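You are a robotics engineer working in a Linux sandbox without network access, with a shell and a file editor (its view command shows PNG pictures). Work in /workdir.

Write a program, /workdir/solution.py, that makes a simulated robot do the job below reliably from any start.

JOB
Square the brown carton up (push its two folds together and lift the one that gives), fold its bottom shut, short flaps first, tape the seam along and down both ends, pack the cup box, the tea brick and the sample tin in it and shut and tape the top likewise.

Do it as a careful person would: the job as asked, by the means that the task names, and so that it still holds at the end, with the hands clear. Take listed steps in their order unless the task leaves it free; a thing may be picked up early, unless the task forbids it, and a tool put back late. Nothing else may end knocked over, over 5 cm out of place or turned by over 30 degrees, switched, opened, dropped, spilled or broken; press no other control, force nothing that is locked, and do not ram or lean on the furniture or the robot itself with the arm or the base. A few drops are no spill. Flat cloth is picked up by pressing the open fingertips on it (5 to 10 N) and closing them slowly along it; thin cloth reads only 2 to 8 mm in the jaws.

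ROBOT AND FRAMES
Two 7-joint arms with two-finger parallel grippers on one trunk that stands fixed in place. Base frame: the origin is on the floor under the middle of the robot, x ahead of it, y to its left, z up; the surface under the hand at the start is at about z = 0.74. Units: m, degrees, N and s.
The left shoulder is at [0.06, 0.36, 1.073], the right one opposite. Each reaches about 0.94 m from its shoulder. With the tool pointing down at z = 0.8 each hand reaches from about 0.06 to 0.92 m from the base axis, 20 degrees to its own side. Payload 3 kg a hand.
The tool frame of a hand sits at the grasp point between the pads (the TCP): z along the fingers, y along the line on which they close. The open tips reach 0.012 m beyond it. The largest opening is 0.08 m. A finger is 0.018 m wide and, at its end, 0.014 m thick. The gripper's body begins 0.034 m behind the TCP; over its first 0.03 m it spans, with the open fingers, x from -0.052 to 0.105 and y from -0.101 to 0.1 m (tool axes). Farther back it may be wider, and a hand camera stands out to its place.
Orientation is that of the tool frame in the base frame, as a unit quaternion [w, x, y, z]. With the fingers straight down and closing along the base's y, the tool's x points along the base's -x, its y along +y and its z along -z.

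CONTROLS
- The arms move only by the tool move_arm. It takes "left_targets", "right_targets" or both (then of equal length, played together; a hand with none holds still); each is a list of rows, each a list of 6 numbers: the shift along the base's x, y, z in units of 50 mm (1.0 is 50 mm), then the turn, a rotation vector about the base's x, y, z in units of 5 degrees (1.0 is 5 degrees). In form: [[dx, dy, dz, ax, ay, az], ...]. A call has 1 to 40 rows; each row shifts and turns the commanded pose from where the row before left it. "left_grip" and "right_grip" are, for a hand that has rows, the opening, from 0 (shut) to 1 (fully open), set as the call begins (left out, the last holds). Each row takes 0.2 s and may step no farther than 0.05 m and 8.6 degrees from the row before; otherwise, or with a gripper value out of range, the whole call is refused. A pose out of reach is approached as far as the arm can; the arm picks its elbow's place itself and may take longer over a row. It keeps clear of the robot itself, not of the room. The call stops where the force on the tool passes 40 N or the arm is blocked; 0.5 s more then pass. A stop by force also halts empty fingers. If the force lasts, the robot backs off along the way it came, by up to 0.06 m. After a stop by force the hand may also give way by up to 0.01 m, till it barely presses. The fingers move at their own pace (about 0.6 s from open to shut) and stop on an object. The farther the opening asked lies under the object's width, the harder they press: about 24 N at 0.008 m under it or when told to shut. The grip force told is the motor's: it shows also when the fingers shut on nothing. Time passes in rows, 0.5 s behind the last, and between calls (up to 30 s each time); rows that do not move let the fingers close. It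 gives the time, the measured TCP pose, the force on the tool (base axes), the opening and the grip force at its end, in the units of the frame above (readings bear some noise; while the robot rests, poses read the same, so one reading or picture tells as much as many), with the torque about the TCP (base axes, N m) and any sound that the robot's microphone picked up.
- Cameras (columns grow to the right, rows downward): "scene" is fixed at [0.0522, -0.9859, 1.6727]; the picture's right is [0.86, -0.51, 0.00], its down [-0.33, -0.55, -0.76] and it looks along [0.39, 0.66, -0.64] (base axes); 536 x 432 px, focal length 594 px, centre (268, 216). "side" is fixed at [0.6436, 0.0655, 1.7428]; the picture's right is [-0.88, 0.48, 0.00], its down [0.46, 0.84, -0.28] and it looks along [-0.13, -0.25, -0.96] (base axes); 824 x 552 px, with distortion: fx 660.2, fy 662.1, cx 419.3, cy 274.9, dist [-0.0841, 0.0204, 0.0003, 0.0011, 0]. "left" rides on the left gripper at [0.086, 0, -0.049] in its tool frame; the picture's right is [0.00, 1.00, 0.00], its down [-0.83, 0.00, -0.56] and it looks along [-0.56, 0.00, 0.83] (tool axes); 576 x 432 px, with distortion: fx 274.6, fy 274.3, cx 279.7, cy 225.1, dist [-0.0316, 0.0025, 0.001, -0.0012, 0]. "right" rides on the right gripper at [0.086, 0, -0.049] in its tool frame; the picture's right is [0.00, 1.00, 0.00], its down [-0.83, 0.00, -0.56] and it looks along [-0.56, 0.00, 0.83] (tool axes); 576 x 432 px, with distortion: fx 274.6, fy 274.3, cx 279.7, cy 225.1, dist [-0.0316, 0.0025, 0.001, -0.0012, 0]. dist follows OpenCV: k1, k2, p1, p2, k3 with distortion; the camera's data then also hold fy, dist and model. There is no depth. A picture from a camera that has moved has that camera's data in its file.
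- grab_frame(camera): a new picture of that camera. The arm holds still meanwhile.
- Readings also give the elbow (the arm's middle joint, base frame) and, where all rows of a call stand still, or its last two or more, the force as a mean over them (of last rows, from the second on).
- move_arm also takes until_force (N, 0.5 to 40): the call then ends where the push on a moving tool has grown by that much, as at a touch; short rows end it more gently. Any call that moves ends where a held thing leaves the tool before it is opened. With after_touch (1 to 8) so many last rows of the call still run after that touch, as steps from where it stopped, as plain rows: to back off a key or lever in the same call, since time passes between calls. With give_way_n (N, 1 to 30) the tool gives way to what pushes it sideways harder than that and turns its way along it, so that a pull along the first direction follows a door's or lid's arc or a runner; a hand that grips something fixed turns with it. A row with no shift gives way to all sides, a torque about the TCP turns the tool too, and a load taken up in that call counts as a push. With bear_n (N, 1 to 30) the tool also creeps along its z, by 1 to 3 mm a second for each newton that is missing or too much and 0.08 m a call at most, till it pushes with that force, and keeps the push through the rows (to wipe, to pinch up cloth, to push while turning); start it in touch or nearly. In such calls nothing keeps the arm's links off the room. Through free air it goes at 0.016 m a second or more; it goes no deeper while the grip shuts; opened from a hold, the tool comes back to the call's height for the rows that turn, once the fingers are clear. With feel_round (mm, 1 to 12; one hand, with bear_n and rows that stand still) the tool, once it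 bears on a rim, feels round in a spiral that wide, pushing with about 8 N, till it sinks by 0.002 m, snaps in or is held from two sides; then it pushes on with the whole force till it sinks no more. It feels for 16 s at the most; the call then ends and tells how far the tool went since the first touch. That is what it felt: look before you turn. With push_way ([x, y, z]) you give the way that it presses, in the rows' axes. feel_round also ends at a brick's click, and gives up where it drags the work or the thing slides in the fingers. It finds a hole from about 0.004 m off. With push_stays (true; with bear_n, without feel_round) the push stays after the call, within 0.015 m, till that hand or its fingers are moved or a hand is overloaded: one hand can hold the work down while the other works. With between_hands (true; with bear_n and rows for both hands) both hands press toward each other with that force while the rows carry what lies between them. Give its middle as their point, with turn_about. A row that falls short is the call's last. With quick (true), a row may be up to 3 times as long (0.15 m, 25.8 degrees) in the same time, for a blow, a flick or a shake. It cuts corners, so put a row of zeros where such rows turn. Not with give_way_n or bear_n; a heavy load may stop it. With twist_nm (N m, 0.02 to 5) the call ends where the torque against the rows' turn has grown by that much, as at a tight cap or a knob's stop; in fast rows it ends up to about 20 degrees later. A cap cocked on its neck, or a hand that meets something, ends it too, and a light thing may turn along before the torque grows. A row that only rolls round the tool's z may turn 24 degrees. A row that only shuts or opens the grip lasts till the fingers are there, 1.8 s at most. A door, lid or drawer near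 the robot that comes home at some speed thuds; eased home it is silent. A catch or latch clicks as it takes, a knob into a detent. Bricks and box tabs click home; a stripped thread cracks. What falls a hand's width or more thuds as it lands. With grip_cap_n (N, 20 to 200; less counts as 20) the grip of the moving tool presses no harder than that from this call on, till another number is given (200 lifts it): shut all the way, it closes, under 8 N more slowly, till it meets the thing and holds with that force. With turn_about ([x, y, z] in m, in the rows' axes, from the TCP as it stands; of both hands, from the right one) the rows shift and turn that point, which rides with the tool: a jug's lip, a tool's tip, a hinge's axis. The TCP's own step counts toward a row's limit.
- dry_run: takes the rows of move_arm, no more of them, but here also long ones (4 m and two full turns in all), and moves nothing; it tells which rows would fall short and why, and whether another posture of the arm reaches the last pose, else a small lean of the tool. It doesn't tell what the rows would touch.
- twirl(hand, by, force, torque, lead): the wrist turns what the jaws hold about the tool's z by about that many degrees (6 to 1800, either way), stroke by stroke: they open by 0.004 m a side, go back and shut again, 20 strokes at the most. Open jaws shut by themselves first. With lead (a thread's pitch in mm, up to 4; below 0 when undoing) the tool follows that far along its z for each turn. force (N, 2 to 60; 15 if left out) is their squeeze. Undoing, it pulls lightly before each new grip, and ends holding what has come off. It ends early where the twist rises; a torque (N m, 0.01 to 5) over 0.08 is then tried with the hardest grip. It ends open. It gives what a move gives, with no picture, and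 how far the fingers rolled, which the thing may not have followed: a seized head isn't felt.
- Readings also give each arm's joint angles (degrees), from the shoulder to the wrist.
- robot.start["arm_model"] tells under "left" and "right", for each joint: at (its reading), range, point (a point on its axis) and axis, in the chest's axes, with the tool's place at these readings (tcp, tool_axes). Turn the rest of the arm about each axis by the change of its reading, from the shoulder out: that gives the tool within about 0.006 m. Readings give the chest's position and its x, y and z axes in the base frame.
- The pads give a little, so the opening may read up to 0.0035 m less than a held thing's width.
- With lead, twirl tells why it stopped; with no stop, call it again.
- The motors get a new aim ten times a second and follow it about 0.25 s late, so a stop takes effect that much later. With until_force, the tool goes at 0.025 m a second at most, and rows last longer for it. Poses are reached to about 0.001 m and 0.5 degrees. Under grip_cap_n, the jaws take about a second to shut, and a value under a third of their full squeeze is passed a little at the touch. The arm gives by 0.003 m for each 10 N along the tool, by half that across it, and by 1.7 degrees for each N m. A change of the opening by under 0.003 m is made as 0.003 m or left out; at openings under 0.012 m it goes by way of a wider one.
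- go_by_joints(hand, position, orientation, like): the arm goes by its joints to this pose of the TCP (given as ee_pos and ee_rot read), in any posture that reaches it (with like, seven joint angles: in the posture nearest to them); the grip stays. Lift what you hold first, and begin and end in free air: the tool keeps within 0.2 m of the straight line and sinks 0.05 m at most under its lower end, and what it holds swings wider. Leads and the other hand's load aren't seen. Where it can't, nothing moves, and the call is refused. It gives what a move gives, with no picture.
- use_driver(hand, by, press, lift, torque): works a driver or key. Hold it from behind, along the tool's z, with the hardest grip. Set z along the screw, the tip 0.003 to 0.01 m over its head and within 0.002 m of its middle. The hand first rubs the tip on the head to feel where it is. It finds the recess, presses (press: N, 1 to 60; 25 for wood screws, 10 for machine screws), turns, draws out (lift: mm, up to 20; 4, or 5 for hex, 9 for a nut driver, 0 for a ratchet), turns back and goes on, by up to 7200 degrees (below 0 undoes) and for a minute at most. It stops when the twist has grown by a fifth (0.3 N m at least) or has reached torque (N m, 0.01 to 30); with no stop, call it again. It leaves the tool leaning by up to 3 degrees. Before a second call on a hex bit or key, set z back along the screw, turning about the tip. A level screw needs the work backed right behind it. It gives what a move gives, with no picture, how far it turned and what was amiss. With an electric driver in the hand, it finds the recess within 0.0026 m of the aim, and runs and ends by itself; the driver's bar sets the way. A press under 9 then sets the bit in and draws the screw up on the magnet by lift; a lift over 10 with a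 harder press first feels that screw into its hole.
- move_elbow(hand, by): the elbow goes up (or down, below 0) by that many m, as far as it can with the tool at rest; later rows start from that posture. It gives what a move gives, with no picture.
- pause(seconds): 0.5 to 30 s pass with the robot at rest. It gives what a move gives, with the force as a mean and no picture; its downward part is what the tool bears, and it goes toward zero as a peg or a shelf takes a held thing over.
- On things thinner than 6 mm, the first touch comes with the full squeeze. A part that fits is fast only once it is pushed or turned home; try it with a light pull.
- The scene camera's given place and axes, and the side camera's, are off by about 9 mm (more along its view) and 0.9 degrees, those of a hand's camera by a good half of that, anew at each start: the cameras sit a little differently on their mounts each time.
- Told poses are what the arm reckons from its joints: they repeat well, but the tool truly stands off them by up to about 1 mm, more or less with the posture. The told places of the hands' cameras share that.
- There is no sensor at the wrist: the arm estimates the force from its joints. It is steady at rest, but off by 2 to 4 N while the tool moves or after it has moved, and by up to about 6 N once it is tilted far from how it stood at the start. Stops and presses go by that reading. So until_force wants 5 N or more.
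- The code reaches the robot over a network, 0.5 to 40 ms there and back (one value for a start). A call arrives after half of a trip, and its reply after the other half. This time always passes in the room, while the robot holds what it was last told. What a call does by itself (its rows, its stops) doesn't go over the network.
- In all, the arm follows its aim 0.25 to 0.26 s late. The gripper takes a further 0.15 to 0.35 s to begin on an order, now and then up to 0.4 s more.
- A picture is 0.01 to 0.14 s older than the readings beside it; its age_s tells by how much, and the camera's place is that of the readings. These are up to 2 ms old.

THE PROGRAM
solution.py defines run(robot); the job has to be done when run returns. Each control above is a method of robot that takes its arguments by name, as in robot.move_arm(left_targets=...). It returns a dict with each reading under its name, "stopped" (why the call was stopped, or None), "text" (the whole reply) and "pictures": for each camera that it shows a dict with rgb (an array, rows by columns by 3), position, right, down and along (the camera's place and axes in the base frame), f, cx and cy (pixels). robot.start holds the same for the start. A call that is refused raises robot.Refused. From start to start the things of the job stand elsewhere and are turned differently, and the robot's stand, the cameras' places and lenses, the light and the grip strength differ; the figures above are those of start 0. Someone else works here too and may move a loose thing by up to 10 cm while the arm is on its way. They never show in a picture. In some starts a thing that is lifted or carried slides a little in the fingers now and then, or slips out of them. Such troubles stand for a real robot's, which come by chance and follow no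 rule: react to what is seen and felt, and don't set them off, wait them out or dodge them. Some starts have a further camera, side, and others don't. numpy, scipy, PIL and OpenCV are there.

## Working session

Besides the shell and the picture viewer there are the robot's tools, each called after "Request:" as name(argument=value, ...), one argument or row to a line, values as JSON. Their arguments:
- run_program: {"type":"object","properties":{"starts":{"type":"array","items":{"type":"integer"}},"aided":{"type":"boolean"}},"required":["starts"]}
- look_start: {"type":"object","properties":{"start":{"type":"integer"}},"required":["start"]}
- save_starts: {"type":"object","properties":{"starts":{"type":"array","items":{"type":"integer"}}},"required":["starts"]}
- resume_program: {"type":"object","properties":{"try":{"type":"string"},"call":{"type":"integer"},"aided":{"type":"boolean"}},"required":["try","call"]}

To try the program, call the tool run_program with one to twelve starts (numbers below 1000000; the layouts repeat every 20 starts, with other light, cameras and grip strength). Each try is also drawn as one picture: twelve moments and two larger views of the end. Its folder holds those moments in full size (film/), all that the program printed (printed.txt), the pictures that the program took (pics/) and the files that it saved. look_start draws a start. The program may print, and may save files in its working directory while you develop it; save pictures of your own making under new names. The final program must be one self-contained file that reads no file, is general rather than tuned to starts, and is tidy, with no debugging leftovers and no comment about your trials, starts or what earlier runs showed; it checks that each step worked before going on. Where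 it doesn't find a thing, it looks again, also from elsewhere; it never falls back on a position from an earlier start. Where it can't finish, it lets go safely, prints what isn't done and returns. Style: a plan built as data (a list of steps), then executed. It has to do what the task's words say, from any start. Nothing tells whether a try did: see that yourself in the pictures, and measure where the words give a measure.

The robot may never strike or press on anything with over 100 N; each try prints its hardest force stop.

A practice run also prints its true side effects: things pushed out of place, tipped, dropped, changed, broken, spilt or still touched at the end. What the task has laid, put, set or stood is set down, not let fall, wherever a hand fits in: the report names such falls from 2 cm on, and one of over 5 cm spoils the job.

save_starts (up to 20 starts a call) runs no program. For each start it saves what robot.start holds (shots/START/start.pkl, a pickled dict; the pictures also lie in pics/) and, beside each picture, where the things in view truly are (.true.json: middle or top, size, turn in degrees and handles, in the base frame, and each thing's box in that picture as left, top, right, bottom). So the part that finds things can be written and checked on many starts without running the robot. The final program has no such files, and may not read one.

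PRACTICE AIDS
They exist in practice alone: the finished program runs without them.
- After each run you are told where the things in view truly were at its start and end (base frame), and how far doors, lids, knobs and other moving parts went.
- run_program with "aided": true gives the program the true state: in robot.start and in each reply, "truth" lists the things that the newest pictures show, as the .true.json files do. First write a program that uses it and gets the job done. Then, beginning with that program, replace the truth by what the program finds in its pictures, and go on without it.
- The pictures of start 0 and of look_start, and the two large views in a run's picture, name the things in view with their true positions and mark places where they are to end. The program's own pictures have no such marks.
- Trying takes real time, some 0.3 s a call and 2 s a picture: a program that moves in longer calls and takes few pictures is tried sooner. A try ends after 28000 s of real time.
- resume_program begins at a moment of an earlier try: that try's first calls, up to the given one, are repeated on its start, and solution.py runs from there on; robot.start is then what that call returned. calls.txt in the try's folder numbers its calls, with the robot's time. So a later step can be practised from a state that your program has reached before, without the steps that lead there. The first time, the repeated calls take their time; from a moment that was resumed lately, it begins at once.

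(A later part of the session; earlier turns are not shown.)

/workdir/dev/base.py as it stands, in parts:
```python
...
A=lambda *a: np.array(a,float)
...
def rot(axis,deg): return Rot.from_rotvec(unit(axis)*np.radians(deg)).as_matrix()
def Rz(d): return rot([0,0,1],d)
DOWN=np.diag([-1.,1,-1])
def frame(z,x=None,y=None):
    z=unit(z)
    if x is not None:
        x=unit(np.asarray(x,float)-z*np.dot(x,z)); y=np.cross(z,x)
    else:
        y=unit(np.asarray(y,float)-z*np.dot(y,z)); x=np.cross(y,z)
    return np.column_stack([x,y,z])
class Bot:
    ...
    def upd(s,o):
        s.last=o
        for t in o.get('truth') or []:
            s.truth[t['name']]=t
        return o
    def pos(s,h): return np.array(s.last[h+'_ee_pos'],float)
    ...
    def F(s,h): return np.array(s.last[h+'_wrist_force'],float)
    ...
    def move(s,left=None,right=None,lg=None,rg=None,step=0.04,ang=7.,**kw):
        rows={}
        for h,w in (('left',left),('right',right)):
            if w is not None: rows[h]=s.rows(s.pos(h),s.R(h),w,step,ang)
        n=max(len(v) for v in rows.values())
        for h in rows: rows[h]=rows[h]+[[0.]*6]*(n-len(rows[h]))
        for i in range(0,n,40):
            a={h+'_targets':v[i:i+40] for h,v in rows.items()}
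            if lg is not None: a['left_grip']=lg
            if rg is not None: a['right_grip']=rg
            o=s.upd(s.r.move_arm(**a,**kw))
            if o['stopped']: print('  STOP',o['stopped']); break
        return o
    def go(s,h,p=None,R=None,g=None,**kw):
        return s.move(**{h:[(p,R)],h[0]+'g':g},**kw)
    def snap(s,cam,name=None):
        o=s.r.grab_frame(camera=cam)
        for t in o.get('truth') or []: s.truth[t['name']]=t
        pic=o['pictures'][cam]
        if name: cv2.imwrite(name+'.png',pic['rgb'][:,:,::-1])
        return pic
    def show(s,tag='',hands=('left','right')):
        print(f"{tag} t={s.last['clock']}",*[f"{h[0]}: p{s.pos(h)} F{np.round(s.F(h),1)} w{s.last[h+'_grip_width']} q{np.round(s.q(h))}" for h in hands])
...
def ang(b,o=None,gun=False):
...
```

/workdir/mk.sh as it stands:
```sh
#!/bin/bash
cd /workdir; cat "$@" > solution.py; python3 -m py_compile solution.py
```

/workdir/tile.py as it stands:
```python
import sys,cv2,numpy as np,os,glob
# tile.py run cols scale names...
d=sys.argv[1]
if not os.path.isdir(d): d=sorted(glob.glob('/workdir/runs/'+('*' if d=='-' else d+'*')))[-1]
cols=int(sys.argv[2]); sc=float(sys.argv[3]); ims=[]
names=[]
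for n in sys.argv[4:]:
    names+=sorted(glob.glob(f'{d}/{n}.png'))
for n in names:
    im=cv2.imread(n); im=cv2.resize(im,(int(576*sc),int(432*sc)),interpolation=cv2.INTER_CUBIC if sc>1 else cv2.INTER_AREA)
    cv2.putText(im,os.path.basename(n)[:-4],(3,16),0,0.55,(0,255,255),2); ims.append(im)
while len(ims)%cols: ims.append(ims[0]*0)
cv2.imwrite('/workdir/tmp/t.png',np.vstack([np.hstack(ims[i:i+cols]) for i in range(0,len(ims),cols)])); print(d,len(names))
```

Request:
run_program(
  starts=[15],
  aided=true,
)

```text
start 15: the program ran to its end; ended at 22 s after 26 calls; force stops 0; side effects: carton right is still touched; carton left is still touched; picture: runs/006_start15/film.png
truly, at the start (base frame, m): brown carton middle [0.5, 0.002, 0.742], turned -93.0 degrees; cup box middle [0.567, 0.316, 0.762], turned -6.0 degrees; brown carton inside top [0.451, 0.004, 0.813], turned -93.0 degrees; tea brick middle [0.655, 0.188, 0.753], turned 141.0 degrees; sample tin middle [0.442, 0.283, 0.762], turned 162.0 degrees; small caddy middle [0.523, 0.415, 0.765], turned 90.0 degrees; clay lid rest middle [0.37, 0.425, 0.753], turned 90.0 degrees; celadon cup middle [0.445, 0.47, 0.755], turned 90.0 degrees; celadon strainer middle [0.605, 0.445, 0.752], turned 90.0 degrees; brown carton back bottom flap middle [0.401, -0.133, 0.751], turned to 0.0 degrees (shut 90.0, open 0.0); caddy stopper middle [0.523, 0.49, 0.751], turned 90.0 degrees; brown carton front bottom flap middle [0.409, 0.007, 0.742], turned to 0.0 degrees (shut 90.0, open 0.0); brown carton left bottom flap middle [0.415, 0.037, 0.748], turned to 0.0 degrees (shut 90.0, open 0.0); brown carton back wall middle [0.492, -0.138, 0.751], turned to 178.0 degrees (shut 90.0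, open 0.0); brown carton right bottom flap middle [0.403, -0.163, 0.744], turned to -0.0 degrees (shut 90.0, open 0.0); brown carton left wall middle [0.502, 0.032, 0.748], turned to 2.0 degrees (shut 90.0, open 0.0)
truly, at the end (base frame, m): brown carton middle [0.501, 0.006, 0.742], turned -93.0 degrees; cup box middle [0.567, 0.316, 0.762], turned -6.0 degrees; brown carton inside top [0.452, 0.008, 0.813], turned -93.0 degrees; tea brick middle [0.655, 0.188, 0.753], turned 141.0 degrees; sample tin middle [0.442, 0.283, 0.762], turned 162.0 degrees; brown carton left wall middle [0.503, 0.038, 0.763], turned to 14.7 degrees (shut 90.0, open 0.0); brown carton right wall middle [0.491, -0.162, 0.76], turned to 14.7 degrees (shut 90.0, open 0.0); brown carton back wall middle [0.493, -0.13, 0.781], turned to 165.3 degrees (shut 90.0, open 0.0); brown carton left bottom flap middle [0.416, 0.043, 0.763], turned to 0.0 degrees (shut 90.0, open 0.0); brown carton left top flap middle [0.59, 0.033, 0.763], turned to 0.0 degrees (shut 90.0, open 0.0); brown carton right top flap middle [0.579, -0.167, 0.76], turned to -0.0 degrees (shut 90.0, open 0.0); brown carton right bottom flap middle [0.404, -0.157, 0.76], turned to -0.0 degrees (shut 90.0, open 0.0); brown carton back top flap middle [0.585, -0.135, 0.781], turned to 0.0 degrees (shut 90.0, open 0.0); brown carton front bottom flap middle [0.41, 0.011, 0.742], turned to 0.0 degrees (shut 90.0, open 0.0); brown carton back bottom flap middle [0.402, -0.124, 0.781], turned to 0.0 degrees (shut 90.0, open 0.0); brown carton front top flap middle [0.592, 0.0, 0.742], turned to 0.1 degrees (shut 90.0, open 0.0)
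truly, parts that move: brown carton back bottom flap turns from 90 (shut) to 0 (open) degrees: 0 at the start, 0 to 0 on the way, 0 at the end; brown carton front bottom flap turns from 90 (shut) to 0 (open) degrees: 0 at the start, 0 to 0 on the way, 0 at the end; brown carton left bottom flap turns from 90 (shut) to 0 (open) degrees: 0 at the start, 0 to 0 on the way, 0 at the end; brown carton back wall turns from 90 (shut) to 0 (open) degrees: 178 at the start, 165.3 to 178 on the way, 165.3 at the end; brown carton right bottom flap turns from 90 (shut) to 0 (open) degrees: -0 at the start, -0 to -0 on the way, -0 at the end; brown carton left wall turns from 90 (shut) to 0 (open) degrees: 2 at the start, 2 to 14.7 on the way, 14.7 at the end; brown carton right wall turns from 90 (shut) to 0 (open) degrees: 2 at the start, 2 to 14.7 on the way, 14.7 at the end; brown carton left top flap turns from 90 (shut) to 0 (open) degrees: 0 at the start, 0 to 0 on the way, 0 at the end
he force on the tool changed by as much as was asked; the commanded pose now lies on the row's line, as far along as the tool got
touch l u-0.1100 z0.0121 Fu1 Fz-1 a0.0 r u0.2585 z0.0200 Fu1 Fz0 a-0.2 rw=2 | c[0.5, 0.002, 0.742] y-93.0 t0
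  STOP stopped in row 1 (right hand): the force on the tool changed by as much as was asked; the commanded pose now lies on the row's line, as far along as the tool got
8 l u-0.1123 z0.0123 Fu1 Fz-1 a0.0 r u0.2454 z0.0150 Fu1 Fz-0 a0.0 rw=2 | c[0.5, 0.005, 0.742] y-93.0 t0
-2.0 0.0 l u-0.1122 z0.0123 Fu-4 Fz-0 a-0.1 r u0.2453 z0.0150 Fu5 Fz1 a0.2 rw=2 | c[0.5, 0.005, 0.742] y-93.0 t0
-2.0 0.0 l u-0.1121 z0.0123 Fu-8 Fz0 a-0.2 r u0.2453 z0.0150 Fu9 Fz1 a0.2 rw=2 | c[0.5, 0.005, 0.742] y-93.0 t0
-2.0 0.0 l u-0.1121 z0.0124 Fu-14 Fz2 a-0.4 r u0.2452 z0.0150 Fu14 Fz2 a0.2 rw=2 | c[0.501, 0.005, 0.742] y-93.0 t0
-2.0 0.0 l u-0.1123 z0.0125 Fu-19 Fz2 a-0.6 r u0.2451 z0.0149 Fu20 Fz2 a0.2 rw=2 | c[0.501, 0.005, 0.742] y-93.0 t0
-2.0 0.0 l u-0.1122 z0.0125 Fu-23 Fz3 a-0.6 r u0.2451 z0.0149 Fu25 Fz3 a0.3 rw=2 | c[0.501, 0.005, 0.742] y-93.0 t0
-2.0 0.0 l u-0.1122 z0.0125 Fu-27 Fz4 a-0.7 r u0.2450 z0.0149 Fu31 Fz4 a0.3 rw=2 | c[0.501, 0.006, 0.742] y-93.0 t0
-2.0 0.0 l u-0.1122 z0.0126 Fu-32 Fz5 a-0.9 r u0.2449 z0.0149 Fu34 Fz4 a0.3 rw=2 | c[0.501, 0.006, 0.742] y-93.0 t0
-0.0 3.0 l u-0.1123 z0.0126 Fu-33 Fz5 a-0.9 r u0.2449 z0.0160 Fu35 Fz0 a0.5 rw=2.5 | c[0.501, 0.006, 0.742] y-93.0 t0
-0.1 3.0 l u-0.1124 z0.0125 Fu-33 Fz5 a-0.9 r u0.2446 z0.0198 Fu35 Fz1 a0.6 rw=4 | c[0.501, 0.006, 0.742] y-93.0 t0
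-0.2 3.0 l u-0.1124 z0.0125 Fu-33 Fz5 a-0.9 r u0.2443 z0.0226 Fu35 Fz1 a0.6 rw=5.2 | c[0.501, 0.006, 0.742] y-93.0 t0
-0.3 3.0 l u-0.1124 z0.0125 Fu-33 Fz4 a-0.9 r u0.2442 z0.0263 Fu34 Fz1 a0.5 rw=6.7 | c[0.501, 0.006, 0.742] y-93.0 t0
-0.4 3.0 l u-0.1124 z0.0123 Fu-33 Fz5 a-0.9 r u0.2434 z0.0300 Fu36 Fz3 a0.6 rw=8.2 | c[0.501, 0.006, 0.742] y-93.0 t0
-0.5 3.0 l u-0.1125 z0.0123 Fu-33 Fz5 a-0.8 r u0.2429 z0.0322 Fu37 Fz3 a0.6 rw=9.2 | c[0.501, 0.006, 0.742] y-93.0 t0
-0.6 3.0 l u-0.1125 z0.0123 Fu-33 Fz5 a-0.8 r u0.2425 z0.0358 Fu37 Fz3 a0.6 rw=10.6 | c[0.501, 0.006, 0.742] y-93.0 t0
-0.7 3.0 l u-0.1126 z0.0123 Fu-34 Fz4 a-0.8 r u0.2421 z0.0389 Fu37 Fz3 a0.6 rw=11.9 | c[0.501, 0.006, 0.742] y-93.0 t0
-0.8 3.0 l u-0.1127 z0.0123 Fu-33 Fz4 a-0.8 r u0.2413 z0.0430 Fu37 Fz6 a0.6 rw=13.6 | c[0.501, 0.006, 0.742] y-93.0 t0
-0.9 3.0 l u-0.1128 z0.0123 Fu-34 Fz4 a-0.8 r u0.2408 z0.0456 Fu37 Fz5 a0.6 rw=14.7 | c[0.501, 0.006, 0.742] y-93.0 t0
```

```bash
cd /workdir; cat > dev/e3.py <<'E'
def run(robot):
    b=Bot(robot)
    c=b.truth['brown carton']; C=A(*c['centre']); yw=np.radians(c['yaw']); u=A(np.cos(yw),np.sin(yw),0); z=A(0,0,1); v=np.cross(z,u)
    T=0.74; C[2]=T
    P=lambda a,h,s=0: C+u*a+z*h+v*s
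    def pr(t):
        print(t,*[f"{h[0]} u{np.dot(b.pos(h)-C,u):.4f} z{b.pos(h)[2]-T:.4f} Fu{np.dot(b.F(h),u):.1f} Fz{b.F(h)[2]:.1f}" for h in('left','right')],ang(b))
    RL=frame(-z,x=-u); RR=frame(-z,x=u)
    b.move(left=[(P(-0.118,0.12),RL)],right=[(P(0.265,0.12),RR)],lg=0.6,rg=0.6)
    b.snap('side')
    b.go('left',P(-0.110,0.02)); b.go('right',P(0.258,0.02))
    b.go('left',P(-0.110,0.0),until_force=6)
    b.go('right',P(0.258,0.015))
    o=b.go('right',P(0.22,0.015),until_force=8)
    def step(du,dz,dl=0,n=1):
        o=b.upd(robot.move_arm(right_targets=[list((u*du+z*dz)/0.05/n)+[0,0,0]]*n,left_targets=[list((u*dl)/0.05/n)+[0,0,0]]*n)); pr('%.1f %.1f'%(du*1e3,dz*1e3)); return o
    step(-0.012,0,0.012,3)
    th0=2
    for th,rel in [(8,0.002),(15,0.004),(25,0.004),(35,0.002),(45,0.001),(55,0),(62,0),(70,0),(78,0)]:
        a,a0=np.radians(th),np.radians(th0); th0=th
        if step(0.14*(np.cos(a)-np.cos(a0))+rel,0.14*(np.sin(a)-np.sin(a0)),-rel,3)['stopped']: break
        if th>30 and np.linalg.norm(b.F('right'))>15: break
    b.snap('left','l1')
    for i in range(5): step(0.012,0)
    b.upd(robot.pause(seconds=10)); pr('wait')
    b.snap('right','r1')
E
./mk.sh dev/base.py dev/e3.py
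```

```text
(no output)
```

Request:
run_program(
  starts=[15],
  aided=true,
)

```text
start 15: the program ran to its end; ended at 29 s after 20 calls; force stops 0; side effects: none; picture: runs/007_start15/film.png
truly, at the start (base frame, m): brown carton middle [0.5, 0.002, 0.742], turned -93.0 degrees; cup box middle [0.567, 0.316, 0.762], turned -6.0 degrees; brown carton inside top [0.451, 0.004, 0.813], turned -93.0 degrees; tea brick middle [0.655, 0.188, 0.753], turned 141.0 degrees; sample tin middle [0.442, 0.283, 0.762], turned 162.0 degrees; small caddy middle [0.523, 0.415, 0.765], turned 90.0 degrees; clay lid rest middle [0.37, 0.425, 0.753], turned 90.0 degrees; celadon cup middle [0.445, 0.47, 0.755], turned 90.0 degrees; celadon strainer middle [0.605, 0.445, 0.752], turned 90.0 degrees; brown carton back bottom flap middle [0.401, -0.133, 0.751], turned to 0.0 degrees (shut 90.0, open 0.0); caddy stopper middle [0.523, 0.49, 0.751], turned 90.0 degrees; brown carton front bottom flap middle [0.409, 0.007, 0.742], turned to 0.0 degrees (shut 90.0, open 0.0); brown carton left bottom flap middle [0.415, 0.037, 0.748], turned to 0.0 degrees (shut 90.0, open 0.0); brown carton back wall middle [0.492, -0.138, 0.751], turned to 178.0 degrees (shut 90.0, open 0.0); brown carton right bottom flap middle [0.403, -0.163, 0.744], turned to -0.0 degrees (shut 90.0, open 0.0); brown carton left wall middle [0.502, 0.032, 0.748], turned to 2.0 degrees (shut 90.0, open 0.0)
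truly, at the end (base frame, m): brown carton middle [0.5, 0.004, 0.742], turned -93.0 degrees; cup box middle [0.567, 0.316, 0.762], turned -6.0 degrees; brown carton inside top [0.45, 0.007, 0.814], turned -93.0 degrees; tea brick middle [0.655, 0.188, 0.753], turned 141.0 degrees; sample tin middle [0.442, 0.283, 0.762], turned 162.0 degrees; brown carton left wall middle [0.501, 0.035, 0.748], turned to 2.0 degrees (shut 90.0, open 0.0); brown carton left top flap middle [0.589, 0.03, 0.748], turned to 0.1 degrees (shut 90.0, open 0.0); brown carton left bottom flap middle [0.414, 0.039, 0.748], turned to 0.1 degrees (shut 90.0, open 0.0); brown carton right wall middle [0.49, -0.165, 0.744], turned to 2.0 degrees (shut 90.0, open 0.0); brown carton front top flap middle [0.591, 0.0, 0.742], turned to -0.1 degrees (shut 90.0, open 0.0); brown carton front bottom flap middle [0.408, 0.009, 0.742], turned to -0.1 degrees (shut 90.0, open 0.0); red tape gun middle [0.572, -0.358, 0.769], turned -1.0 degrees; brown carton back wall middle [0.492, -0.135, 0.751], turned to 178.0 degrees (shut 90.0, open 0.0); brown carton right top flap middle [0.578, -0.17, 0.744], turned to 0.2 degrees (shut 90.0, open 0.0); brown carton right bottom flap middle [0.403, -0.161, 0.744], turned to 0.2 degrees (shut 90.0, open 0.0); brown carton back top flap middle [0.583, -0.14, 0.75], turned to 0.3 degrees (shut 90.0, open 0.0)
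truly, parts that move: brown carton back bottom flap turns from 90 (shut) to 0 (open) degrees: 0 at the start, 0 to 0.3 on the way, 0.3 at the end; brown carton front bottom flap turns from 90 (shut) to 0 (open) degrees: 0 at the start, -0.1 to 0 on the way, -0.1 at the end; brown carton left bottom flap turns from 90 (shut) to 0 (open) degrees: 0 at the start, 0 to 0.1 on the way, 0.1 at the end; brown carton back wall turns from 90 (shut) to 0 (open) degrees: 178 at the start, 178 to 178 on the way, 178 at the end; brown carton right bottom flap turns from 90 (shut) to 0 (open) degrees: -0 at the start, -0 to 0.2 on the way, 0.2 at the end; brown carton left wall turns from 90 (shut) to 0 (open) degrees: 2 at the start, 2 to 2 on the way, 2 at the end; brown carton right wall turns from 90 (shut) to 0 (open) degrees: 2 at the start, 2 to 2 on the way, 2 at the end; brown carton left top flap turns from 90 (shut) to 0 (open) degrees: 0 at the start, 0 to 0.1 on the way, 0.1 at the end
  STOP stopped in row 1 (left hand): the force on the tool changed by as much as was asked; the commanded pose now lies on the row's line, as far along as the tool got
  STOP stopped in row 1 (right hand): the force on the tool changed by as much as was asked; the commanded pose now lies on the row's line, as far along as the tool got
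-12.0 0.0 l u-0.1123 z0.0125 Fu-30.4 Fz3.9 r u0.2447 z0.0147 Fu30.9 Fz3.8 rw=2 | c[0.5, 0.006, 0.742] y-93.0 t0
0.7 14.6 l u-0.1124 z0.0123 Fu-25.0 Fz2.4 r u0.2445 z0.0286 Fu28.0 Fz0.1 rw=2 | c[0.5, 0.006, 0.746] y-93.0 t2
0.6 16.8 l u-0.1133 z0.0123 Fu-17.6 Fz0.9 r u0.2423 z0.0461 Fu19.6 Fz1.7 rw=2 | c[0.501, 0.007, 0.751] y-93.0 t5
-4.3 22.9 l u-0.1156 z0.0124 Fu-13.5 Fz0.2 r u0.2370 z0.0692 Fu17.3 Fz1.5 rw=2 | c[0.5, 0.01, 0.758] y-93.0 t9
-10.2 21.1 l u-0.1194 z0.0124 Fu-17.7 Fz1.2 r u0.2290 z0.0912 Fu25.9 Fz3.6 rw=2 | c[0.501, 0.015, 0.764] y-93.0 t13
12.0 0.0 l u-0.1150 z0.0124 Fu-6.9 Fz0.6 r u0.2338 z0.0912 Fu7.1 Fz0.9 rw=2 | c[0.5, 0.01, 0.764] y-93.0 t13
12.0 0.0 l u-0.1121 z0.0123 Fu0.5 Fz-0.3 r u0.2435 z0.0902 Fu1.2 Fz0.2 rw=2 | c[0.5, 0.004, 0.742] y-93.0 t0
12.0 0.0 l u-0.1122 z0.0123 Fu0.4 Fz0.0 r u0.2565 z0.0900 Fu-0.6 Fz-1.4 rw=2 | c[0.5, 0.004, 0.742] y-93.0 t0
12.0 0.0 l u-0.1122 z0.0123 Fu0.1 Fz0.2 r u0.2681 z0.0903 Fu0.4 Fz0.1 rw=2 | c[0.5, 0.004, 0.742] y-93.0 t0
12.0 0.0 l u-0.1123 z0.0122 Fu-0.4 Fz0.7 r u0.2799 z0.0900 Fu1.0 Fz1.2 rw=2 | c[0.5, 0.004, 0.742] y-93.0 t0
wait l u-0.1120 z0.0123 Fu0.3 Fz0.0 r u0.2803 z0.0899 Fu1.0 Fz1.0 rw=2 | c[0.5, 0.004, 0.742] y-93.0 t0
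```

```bash
cd /workdir; sed -i "s/if o\['stopped'\]: print('  STOP',o\['stopped'\]); break/if o['stopped']:\n                if 'as was asked' not in o['stopped']: print('  STOP',o['stopped'][:110])\n                break/" dev/base.py; cat > dev/e3.py <<'E'
def run(robot):
    b=Bot(robot)
    z=A(0,0,1);T=0.74
    for it,(tl,tr,hr) in enumerate([(0,-10,0.016),(6,0,0.015),(6,-10,0.016),(6,0,0.0215),(0,0,0.0215)]):
        c=b.truth['brown carton']; C=A(*c['centre']); yw=np.radians(c['yaw']); u=A(np.cos(yw),np.sin(yw),0); v=np.cross(z,u)
        C[2]=T
        P=lambda a,h,s=0: C+u*a+z*h+v*s
        def step(du,dz,dl=0,n=1):
            return b.upd(robot.move_arm(right_targets=[list((u*du+z*dz)/0.05/n)+[0,0,0]]*n,left_targets=[list((u*dl)/0.05/n)+[0,0,0]]*n))
        RL=frame(-z+u*np.tan(np.radians(tl)),x=-u); RR=frame(-z-u*np.tan(np.radians(tr)),x=u)
        b.move(left=[(P(-0.116,0.05),RL)],right=[(P(0.26,0.05),RR)],lg=0.6,rg=0.6)
        if it==0: b.snap('side')
        b.go('left',P(-0.114,0.02)); b.go('right',P(0.256,0.03))
        b.go('left',P(-0.114,0.0),until_force=6); zl=b.pos('left')[2]
        b.go('right',P(0.256,hr))
        o=b.go('right',P(0.22,hr),until_force=8)
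        step(-0.002,0,0.002); step(0,0.008)
        s=''
        for i in range(12):
            step(-0.001,0,0.001)
            w=b.truth['brown carton right wall']['now']; f=np.dot(b.F('right'),u)
            s+=f' {f:.0f}:{w}'
            if f>34 or w>3.5: break
        print(tl,tr,hr,zl,s,ang(b))
        step(0,-0.008); step(0.015,0,-0.015); print(ang(b))
        if b.truth['brown carton right wall']['now']>2.1:
            b.go('right',P(0.26,0.06)); b.go('right',P(0.15,0.06),RR);b.go('right',P(0.15,0.0),until_force=6); b.go('right',P(0.15,0.06)); b.go('right',P(0.26,0.06)); print('flat',ang(b))
E
./mk.sh dev/base.py dev/e3.py
```

```text
(no output)
```

Request:
run_program(
  starts=[15],
  aided=true,
)

```text
start 15: the program ran to its end; ended at 81 s after 94 calls; force stops 1, the hardest at 40 N; side effects: none; picture: runs/008_start15/film.png
truly, at the start (base frame, m): brown carton middle [0.5, 0.002, 0.742], turned -93.0 degrees; cup box middle [0.567, 0.316, 0.762], turned -6.0 degrees; brown carton inside top [0.451, 0.004, 0.813], turned -93.0 degrees; tea brick middle [0.655, 0.188, 0.753], turned 141.0 degrees; sample tin middle [0.442, 0.283, 0.762], turned 162.0 degrees; small caddy middle [0.523, 0.415, 0.765], turned 90.0 degrees; clay lid rest middle [0.37, 0.425, 0.753], turned 90.0 degrees; celadon cup middle [0.445, 0.47, 0.755], turned 90.0 degrees; celadon strainer middle [0.605, 0.445, 0.752], turned 90.0 degrees; brown carton back bottom flap middle [0.401, -0.133, 0.751], turned to 0.0 degrees (shut 90.0, open 0.0); caddy stopper middle [0.523, 0.49, 0.751], turned 90.0 degrees; brown carton front bottom flap middle [0.409, 0.007, 0.742], turned to 0.0 degrees (shut 90.0, open 0.0); brown carton left bottom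 flap middle [0.415, 0.037, 0.748], turned to 0.0 degrees (shut 90.0, open 0.0); brown carton back wall middle [0.492, -0.138, 0.751], turned to 178.0 degrees (shut 90.0, open 0.0); brown carton right bottom flap middle [0.403, -0.163, 0.744], turned to -0.0 degrees (shut 90.0, open 0.0); brown carton left wall middle [0.502, 0.032, 0.748], turned to 2.0 degrees (shut 90.0, open 0.0)
truly, at the end (base frame, m): brown carton middle [0.499, 0.034, 0.742], turned -93.0 degrees; cup box middle [0.567, 0.316, 0.762], turned -6.0 degrees; brown carton inside top [0.45, 0.037, 0.813], turned -93.0 degrees; tea brick middle [0.655, 0.188, 0.753], turned 141.0 degrees; sample tin middle [0.442, 0.283, 0.762], turned 162.0 degrees; brown carton left wall middle [0.501, 0.064, 0.748], turned to 2.0 degrees (shut 90.0, open 0.0); brown carton right wall middle [0.49, -0.136, 0.744], turned to 2.0 degrees (shut 90.0, open 0.0); brown carton back wall middle [0.492, -0.106, 0.751], turned to 178.0 degrees (shut 90.0, open 0.0); brown carton left top flap middle [0.588, 0.059, 0.748], turned to 0.0 degrees (shut 90.0, open 0.0); brown carton left bottom flap middle [0.413, 0.069, 0.748], turned to 0.0 degrees (shut 90.0, open 0.0); brown carton right top flap middle [0.578, -0.14, 0.744], turned to 0.0 degrees (shut 90.0, open 0.0); brown carton right bottom flap middle [0.403, -0.131, 0.744], turned to 0.0 degrees (shut 90.0, open 0.0); brown carton front top flap middle [0.59, 0.029, 0.742], turned to 0.1 degrees (shut 90.0, open 0.0); brown carton front bottom flap middle [0.408, 0.039, 0.742], turned to 0.1 degrees (shut 90.0, open 0.0); brown carton back top flap middle [0.583, -0.111, 0.751], turned to 0.0 degrees (shut 90.0, open 0.0); brown carton back bottom flap middle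 [0.401, -0.101, 0.751], turned to 0.0 degrees (shut 90.0, open 0.0)
truly, parts that move: brown carton back bottom flap turns from 90 (shut) to 0 (open) degrees: 0 at the start, 0 to 0 on the way, 0 at the end; brown carton front bottom flap turns from 90 (shut) to 0 (open) degrees: 0 at the start, 0 to 0.1 on the way, 0.1 at the end; brown carton left bottom flap turns from 90 (shut) to 0 (open) degrees: 0 at the start, 0 to 0 on the way, 0 at the end; brown carton back wall turns from 90 (shut) to 0 (open) degrees: 178 at the start, 175.1 to 178 on the way, 178 at the end; brown carton right bottom flap turns from 90 (shut) to 0 (open) degrees: -0 at the start, -0 to -0 on the way, 0 at the end; brown carton left wall turns from 90 (shut) to 0 (open) degrees: 2 at the start, 2 to 4.9 on the way, 2 at the end; brown carton right wall turns from 90 (shut) to 0 (open) degrees: 2 at the start, 2 to 4.9 on the way, 2 at the end; brown carton left top flap turns from 90 (shut) to 0 (open) degrees: 0 at the start, 0 to 0 on the way, 0 at the end
0 -10 0.016 0.7521  8:2.0 10:2.0 11:2.0 15:2.0 15:2.0 19:2.0 22:2.0 23:2.0 27:2.0 30:2.0 30:2.0 35:2.0 rw=2 | c[0.5, 0.009, 0.743] y-93.0 t1
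rw=2 | c[0.499, 0.009, 0.742] y-93.0 t0
6 0 0.015 0.7534  7:2.0 11:2.0 12:2.0 14:2.0 17:2.0 19:2.0 22:2.0 25:4.9 rw=4.9 | c[0.5, 0.015, 0.742] y-93.0 t0
rw=2 | c[0.499, 0.015, 0.742] y-93.0 t0
6 -10 0.016 0.7531  7:2.0 10:2.0 12:2.0 14:2.0 16:2.0 19:2.0 22:2.0 25:2.0 27:2.0 29:4.9 rw=4.9 | c[0.5, 0.021, 0.742] y-93.0 t0
rw=2 | c[0.499, 0.021, 0.742] y-93.0 t0
  STOP stopped in row 1 (left hand): the force on the tool passed its limit at 40 N (the readings are from after the 
6 0 0.0215 0.7533  7:2.0 10:2.0 12:2.0 14:2.0 16:2.0 20:4.7 rw=4.7 | c[0.499, 0.027, 0.742] y-93.0 t0
rw=2 | c[0.499, 0.027, 0.742] y-93.0 t0
0 0 0.0215 0.7524  7:2.0 11:2.0 12:2.0 15:2.0 18:2.0 21:2.2 24:4.9 rw=4.9 | c[0.499, 0.034, 0.742] y-93.0 t0
rw=2 | c[0.499, 0.034, 0.742] y-93.0 t0
```

```bash
cd /workdir; cat > dev/e3.py <<'E'
def run(robot):
    b=Bot(robot)
    c=b.truth['brown carton']; C=A(*c['centre']); yw=np.radians(c['yaw']); u=A(np.cos(yw),np.sin(yw),0); z=A(0,0,1); v=np.cross(z,u)
    T=0.74; C[2]=T
    P=lambda a,h,s=0: C+u*a+z*h+v*s
    def pr(t):
        print(t,*[f"{h[0]} u{np.dot(b.pos(h)-C,u):.4f} z{b.pos(h)[2]-T:.4f} Fu{np.dot(b.F(h),u):.1f} Fz{b.F(h)[2]:.1f}" for h in('left','right')],ang(b))
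    RL=frame(-z+u*0.105,x=-u); RR=frame(-z,x=u)
    b.move(left=[(P(-0.118,0.12),RL)],right=[(P(0.265,0.12),RR)],lg=0.6,rg=0.6)
    b.snap('side')
    b.go('left',P(-0.112,0.018)); b.go('right',P(0.258,0.02))
    b.go('left',P(-0.112,0.0),until_force=6,step=0.002)
    o=b.go('right',P(0.22,0.02),until_force=8,step=0.003)
    def step(du,dz,dl=0,n=1):
        o=b.upd(robot.move_arm(right_targets=[list((u*du+z*dz)/0.05/n)+[0,0,0]]*n,left_targets=[list((u*dl)/0.05/n)+[0,0,0]]*n)); pr('%.1f %.1f'%(du*1e3,dz*1e3)); return o
    step(-0.012,0,0.012,3)
    th0=2
    for th,rel in [(8,0.0),(15,0.005),(25,0.004),(35,0.002),(45,0.001),(55,0),(62,0),(70,0),(78,0)]:
        a,a0=np.radians(th),np.radians(th0); th0=th
        if step(0.14*(np.cos(a)-np.cos(a0))+rel,0.14*(np.sin(a)-np.sin(a0))-(0.006 if th==25 else 0),-rel,3)['stopped']: break
        if th>30 and np.linalg.norm(b.F('right'))>15: break
    b.snap('left','l1')
    for i in range(5): step(0.015,0)
    b.upd(robot.pause(seconds=10)); pr('wait')
    b.snap('right','r1')
E
./mk.sh dev/base.py dev/e3.py
```

```text
(no output)
```

Request:
run_program(
  starts=[15],
  aided=true,
)

```text
start 15: the program ran to its end; ended at 33 s after 22 calls; force stops 0; side effects: none; picture: runs/009_start15/film.png
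truly, at the start (base frame, m): brown carton middle [0.5, 0.002, 0.742], turned -93.0 degrees; cup box middle [0.567, 0.316, 0.762], turned -6.0 degrees; brown carton inside top [0.451, 0.004, 0.813], turned -93.0 degrees; tea brick middle [0.655, 0.188, 0.753], turned 141.0 degrees; sample tin middle [0.442, 0.283, 0.762], turned 162.0 degrees; small caddy middle [0.523, 0.415, 0.765], turned 90.0 degrees; clay lid rest middle [0.37, 0.425, 0.753], turned 90.0 degrees; celadon cup middle [0.445, 0.47, 0.755], turned 90.0 degrees; celadon strainer middle [0.605, 0.445, 0.752], turned 90.0 degrees; brown carton back bottom flap middle [0.401, -0.133, 0.751], turned to 0.0 degrees (shut 90.0, open 0.0); caddy stopper middle [0.523, 0.49, 0.751], turned 90.0 degrees; brown carton front bottom flap middle [0.409, 0.007, 0.742], turned to 0.0 degrees (shut 90.0, open 0.0); brown carton left bottom flap middle [0.415, 0.037, 0.748], turned to 0.0 degrees (shut 90.0, open 0.0); brown carton back wall middle [0.492, -0.138, 0.751], turned to 178.0 degrees (shut 90.0, open 0.0); brown carton right bottom flap middle [0.403, -0.163, 0.744], turned to -0.0 degrees (shut 90.0, open 0.0); brown carton left wall middle [0.502, 0.032, 0.748], turned to 2.0 degrees (shut 90.0, open 0.0)
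truly, at the end (base frame, m): brown carton middle [0.5, 0.004, 0.742], turned -93.0 degrees; cup box middle [0.567, 0.316, 0.762], turned -6.0 degrees; brown carton inside top [0.451, 0.007, 0.813], turned -93.0 degrees; tea brick middle [0.655, 0.188, 0.753], turned 141.0 degrees; sample tin middle [0.442, 0.283, 0.762], turned 162.0 degrees; brown carton left wall middle [0.502, 0.039, 0.769], turned to 19.9 degrees (shut 90.0, open 0.0); brown carton left top flap middle [0.589, 0.034, 0.769], turned to 0.0 degrees (shut 90.0, open 0.0); brown carton left bottom flap middle [0.415, 0.044, 0.769], turned to 0.0 degrees (shut 90.0, open 0.0); brown carton right wall middle [0.491, -0.162, 0.766], turned to 19.9 degrees (shut 90.0, open 0.0); brown carton back wall middle [0.493, -0.127, 0.793], turned to 160.1 degrees (shut 90.0, open 0.0); brown carton front top flap middle [0.591, -0.001, 0.742], turned to 0.1 degrees (shut 90.0, open 0.0); brown carton front bottom flap middle [0.409, 0.009, 0.742], turned to 0.1 degrees (shut 90.0, open 0.0); brown carton right top flap middle [0.578, -0.167, 0.766], turned to -0.0 degrees (shut 90.0, open 0.0); brown carton right bottom flap middle [0.404, -0.157, 0.766], turned to -0.0 degrees (shut 90.0, open 0.0); brown carton back top flap middle [0.584, -0.132, 0.793], turned to 0.0 degrees (shut 90.0, open 0.0); brown carton back bottom flap middle [0.402, -0.122, 0.793], turned to 0.0 degrees (shut 90.0, open 0.0)
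truly, parts that move: brown carton back bottom flap turns from 90 (shut) to 0 (open) degrees: 0 at the start, 0 to 0 on the way, 0 at the end; brown carton front bottom flap turns from 90 (shut) to 0 (open) degrees: 0 at the start, 0 to 0.1 on the way, 0.1 at the end; brown carton left bottom flap turns from 90 (shut) to 0 (open) degrees: 0 at the start, 0 to 0 on the way, 0 at the end; brown carton back wall turns from 90 (shut) to 0 (open) degrees: 178 at the start, 120.9 to 178 on the way, 160.1 at the end; brown carton right bottom flap turns from 90 (shut) to 0 (open) degrees: -0 at the start, -0 to -0 on the way, -0 at the end; brown carton left wall turns from 90 (shut) to 0 (open) degrees: 2 at the start, 2 to 59.1 on the way, 19.9 at the end; brown carton right wall turns from 90 (shut) to 0 (open) degrees: 2 at the start, 2 to 59.1 on the way, 19.9 at the end; brown carton left top flap turns from 90 (shut) to 0 (open) degrees: 0 at the start, 0 to 0 on the way, 0 at the end
-12.0 0.0 l u-0.1147 z0.0131 Fu-27.2 Fz2.1 r u0.2432 z0.0199 Fu29.6 Fz3.4 rw=2 | c[0.501, 0.007, 0.742] y-93.0 t0
-1.3 14.6 l u-0.1149 z0.0131 Fu-27.7 Fz2.1 r u0.2420 z0.0336 Fu29.5 Fz1.8 rw=7.7 | c[0.501, 0.007, 0.742] y-93.0 t0
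1.6 16.8 l u-0.1150 z0.0131 Fu-15.7 Fz0.2 r u0.2389 z0.0515 Fu17.2 Fz2.8 rw=15.2 | c[0.501, 0.007, 0.742] y-93.0 t0
-4.3 16.9 l u-0.1158 z0.0131 Fu-9.1 Fz-0.5 r u0.2329 z0.0678 Fu13.1 Fz2.0 rw=22.3 | c[0.501, 0.007, 0.742] y-93.0 t0
-10.2 21.1 l u-0.1167 z0.0132 Fu-6.6 Fz-1.7 r u0.2214 z0.0897 Fu11.2 Fz1.5 rw=32.1 | c[0.501, 0.008, 0.742] y-93.0 t0
-14.7 18.7 l u-0.1171 z0.0132 Fu-7.1 Fz-0.5 r u0.2063 z0.1097 Fu11.3 Fz6.0 rw=42.4 | c[0.501, 0.008, 0.742] y-93.0 t0
-18.7 15.7 l u-0.1177 z0.0132 Fu-6.3 Fz-1.5 r u0.1872 z0.1270 Fu10.4 Fz7.6 rw=53 | c[0.501, 0.008, 0.742] y-93.0 t0
-14.6 8.9 l u-0.1188 z0.0136 Fu-10.4 Fz0.0 r u0.1743 z0.1354 Fu15.4 Fz9.2 rw=59.1 | c[0.501, 0.008, 0.742] y-93.0 t0
15.0 0.0 l u-0.1153 z0.0135 Fu-1.6 Fz-0.4 r u0.1848 z0.1327 Fu2.8 Fz0.2 rw=55 | c[0.5, 0.005, 0.743] y-93.0 t0
15.0 0.0 l u-0.1149 z0.0136 Fu-0.7 Fz-0.9 r u0.1999 z0.1328 Fu1.7 Fz-0.6 rw=44.2 | c[0.5, 0.005, 0.747] y-93.0 t3
15.0 0.0 l u-0.1143 z0.0129 Fu1.1 Fz-1.6 r u0.2152 z0.1324 Fu-0.2 Fz-0.6 rw=19.9 | c[0.5, 0.004, 0.742] y-93.0 t0
15.0 0.0 l u-0.1146 z0.0129 Fu0.9 Fz-1.6 r u0.2297 z0.1323 Fu-0.3 Fz-0.4 rw=19.9 | c[0.5, 0.004, 0.742] y-93.0 t0
15.0 0.0 l u-0.1146 z0.0129 Fu0.8 Fz-1.4 r u0.2446 z0.1323 Fu-1.5 Fz0.4 rw=19.9 | c[0.5, 0.004, 0.742] y-93.0 t0
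wait l u-0.1143 z0.0129 Fu0.9 Fz-1.4 r u0.2450 z0.1323 Fu-1.2 Fz0.5 rw=19.9 | c[0.5, 0.004, 0.742] y-93.0 t0
```

```bash
cd /workdir; cat > dev/cam.py <<'E'
import numpy as np, cv2, json
def load(p):
    c=json.load(open(p[:-4]+'.json')); c={k:(np.array(v) if isinstance(v,list) else v) for k,v in c.items()}
    c['rgb']=cv2.imread(p)[:,:,::-1]; return c
def project(c,P):
    P=np.asarray(P,float)-c['position']; Z=P@c['along']; x=P@c['right']/Z; y=P@c['down']/Z
    if 'dist' in c:
        k1,k2,p1,p2,k3=c['dist']; r2=x*x+y*y; g=1+k1*r2+k2*r2**2+k3*r2**3
        x,y=x*g+2*p1*x*y+p2*(r2+2*x*x),y*g+p1*(r2+2*y*y)+2*p2*x*y
    return np.stack([c['f']*x+c['cx'],c.get('fy',c['f'])*y+c['cy']],-1)
def ortho(c,x0,x1,y0,y1,z,res):
    xs=np.arange(x0,x1,res); ys=np.arange(y1,y0,-res)
    X,Y=np.meshgrid(xs,ys); uv=project(c,np.stack([X,Y,X*0+z],-1)).astype(np.float32)
    return cv2.remap(np.ascontiguousarray(c['rgb']),uv[...,0],uv[...,1],cv2.INTER_CUBIC)
E
ls runs/003_start0/pics | head -30; python3 - <<'E'
import sys; sys.path.insert(0,'/workdir/dev')
from cam import *
import glob
fs=sorted(glob.glob('/workdir/runs/003_start0/pics/*right.png'))[1:]
out=[]
for f,z in ((fs[0],0.794),(fs[1],0.794),(sorted(glob.glob('/workdir/runs/002_start0/pics/*right.png'))[4],0.788)):
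    c=load(f); im=ortho(c,0.28,0.64,-0.61,-0.47,z,0.00025)[:,:,::-1].copy()
    for x in np.arange(0.28,0.64,0.02):
        X=int((x-0.28)/0.00025); cv2.line(im,(X,0),(X,im.shape[0]),(255,255,0),1); cv2.putText(im,'%.2f'%x,(X+2,12),0,0.45,(0,255,255),1)
    for y in np.arange(-0.60,-0.47,0.02):
        Y=int((-0.47-y)/0.00025); cv2.line(im,(0,Y),(im.shape[1],Y),(255,255,0),1); cv2.putText(im,'%.2f'%y,(2,Y-2),0,0.45,(0,255,255),1)
    out.append(im)
cv2.imwrite('/workdir/tmp/t.png',np.vstack(out))
E
```

```text
000_left.json
000_left.png
000_right.json
000_right.png
000_scene.json
000_scene.png
000_side.json
000_side.png
003_right.json
003_right.png
006_right.json
006_right.png
009_right.json
009_right.png
015_right.json
015_right.png
018_right.json
018_right.png
022_right.json
022_right.png
025_right.json
025_right.png
```

View /workdir/tmp/t.png

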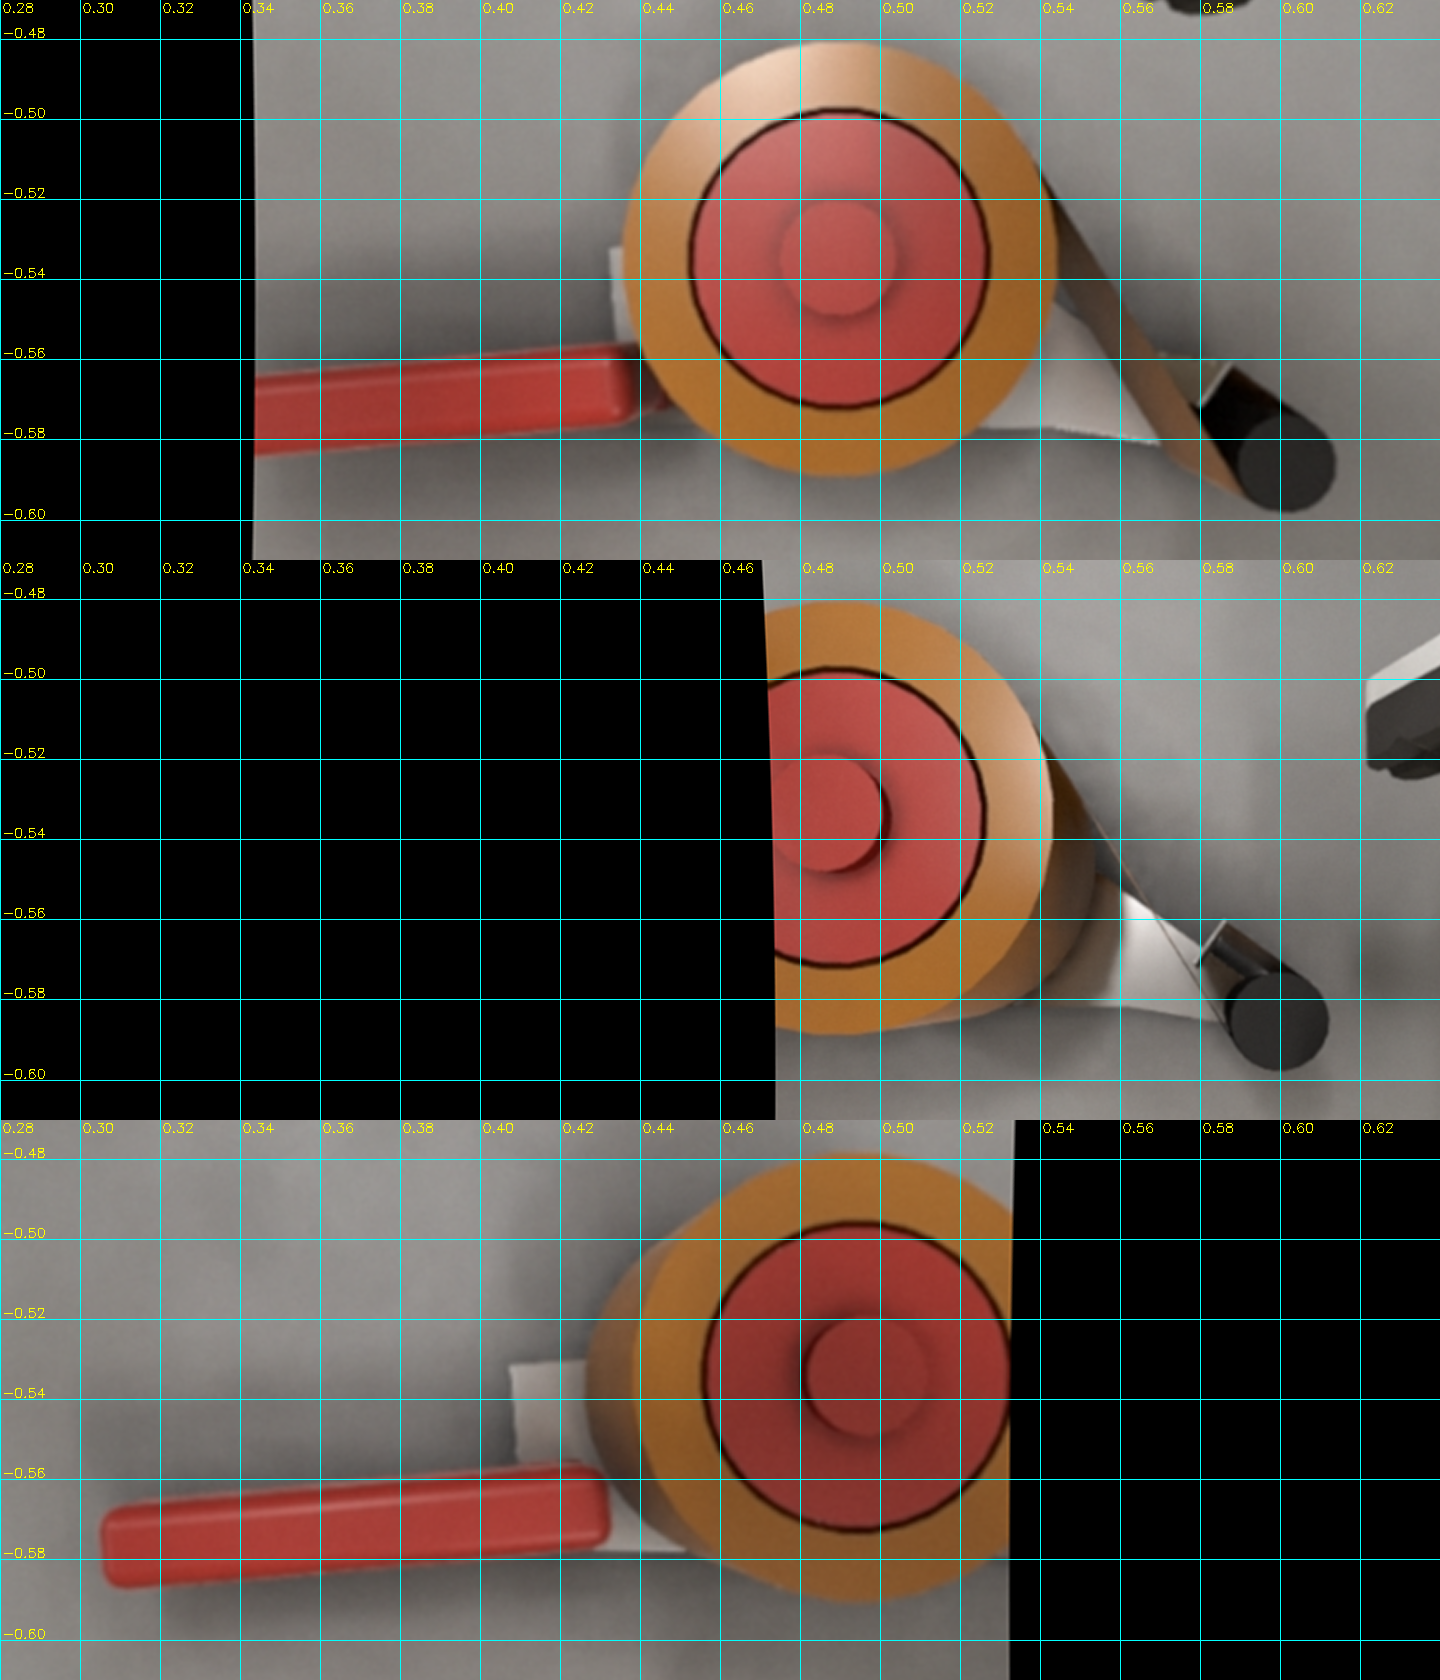

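```bash
cd /workdir
cat > dev/e4.py <<'E'
def run(robot):
    b=Bot(robot); z=A(0,0,1)
    b.go('right',A(0.45,-0.33,1.0),DOWN); b.snap('right')
    b.snap('scene')
    g=b.truth['red tape gun']; Rg=Rz(g['yaw']); O=A(*g['centre'])-Rg@A(-0.1415,0.0505,0)
    G=A(-0.187,0.034,0); TG=DOWN
    p=O+Rg@G
    b.go('right',p+z*0.1,Rg@TG,g=0.6); b.go('right',p)
    b.go('right',g=0.0,grip_cap_n=200); b.upd(robot.pause(seconds=1)); print(b.last['right_grip_width'],b.last['right_grip_force'],b.F('right'))
    b.snap('right','a0')
    b.go('right',p+z*0.12,step=0.02); b.upd(robot.pause(seconds=1)); print(b.F('right'),b.last['right_torque'],ang(b,gun=True))
    b.snap('right','a1')
    def gun(o,psi,yaw=0):
        R=Rz(yaw)@rot([0,1,0],psi)@rot([1,0,0],90)
        return o+R@G,R@TG
    b.go('right',p+z*0.25)
    b.go('right',*gun(A(0.58,-0.12,0.85),40)); b.show('',['right']); print(b.last['right_torque'],ang(b,gun=True))
    b.snap('right','a2')
    b.go('left',A(0.5,0.07,0.8),frame(A(0,-0.3,-1),x=A(0,1,0)),g=0.6); b.go('left',A(0.5,0.07,0.75),until_force=8,step=0.003); b.show('',['left'])
    b.snap('left','a3');b.snap('scene','a4')
    b.go('right',*gun(A(0.58,-0.12,0.775),40))
    b.go('right',*gun(A(0.58,-0.12,0.74),40),until_force=7,step=0.002);b.show('',['right']); print(ang(b,gun=True))
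    for i in range(4):
        o=b.upd(robot.move_arm(right_targets=[[-0.2,0,0,0,0,0]]*3)); print(b.pos('right'),b.F('right'),o['stopped'],ang(b,gun=True),[l for l in o['text'].split('\n') if 'sound' in l or 'hear' in l])
    b.snap('right','a5');b.snap('scene','a6')
    for i in range(3):
        o=b.upd(robot.move_arm(right_targets=[[0,0,0.2,0,0,0]]*2)); print(b.pos('right'),b.F('right'),o['stopped'],ang(b,gun=True))
    b.snap('right','a7');b.snap('scene','a8')
    print(o['text'][-600:])
E
./mk.sh dev/base.py dev/e4.py
```

```text
(no output)
```

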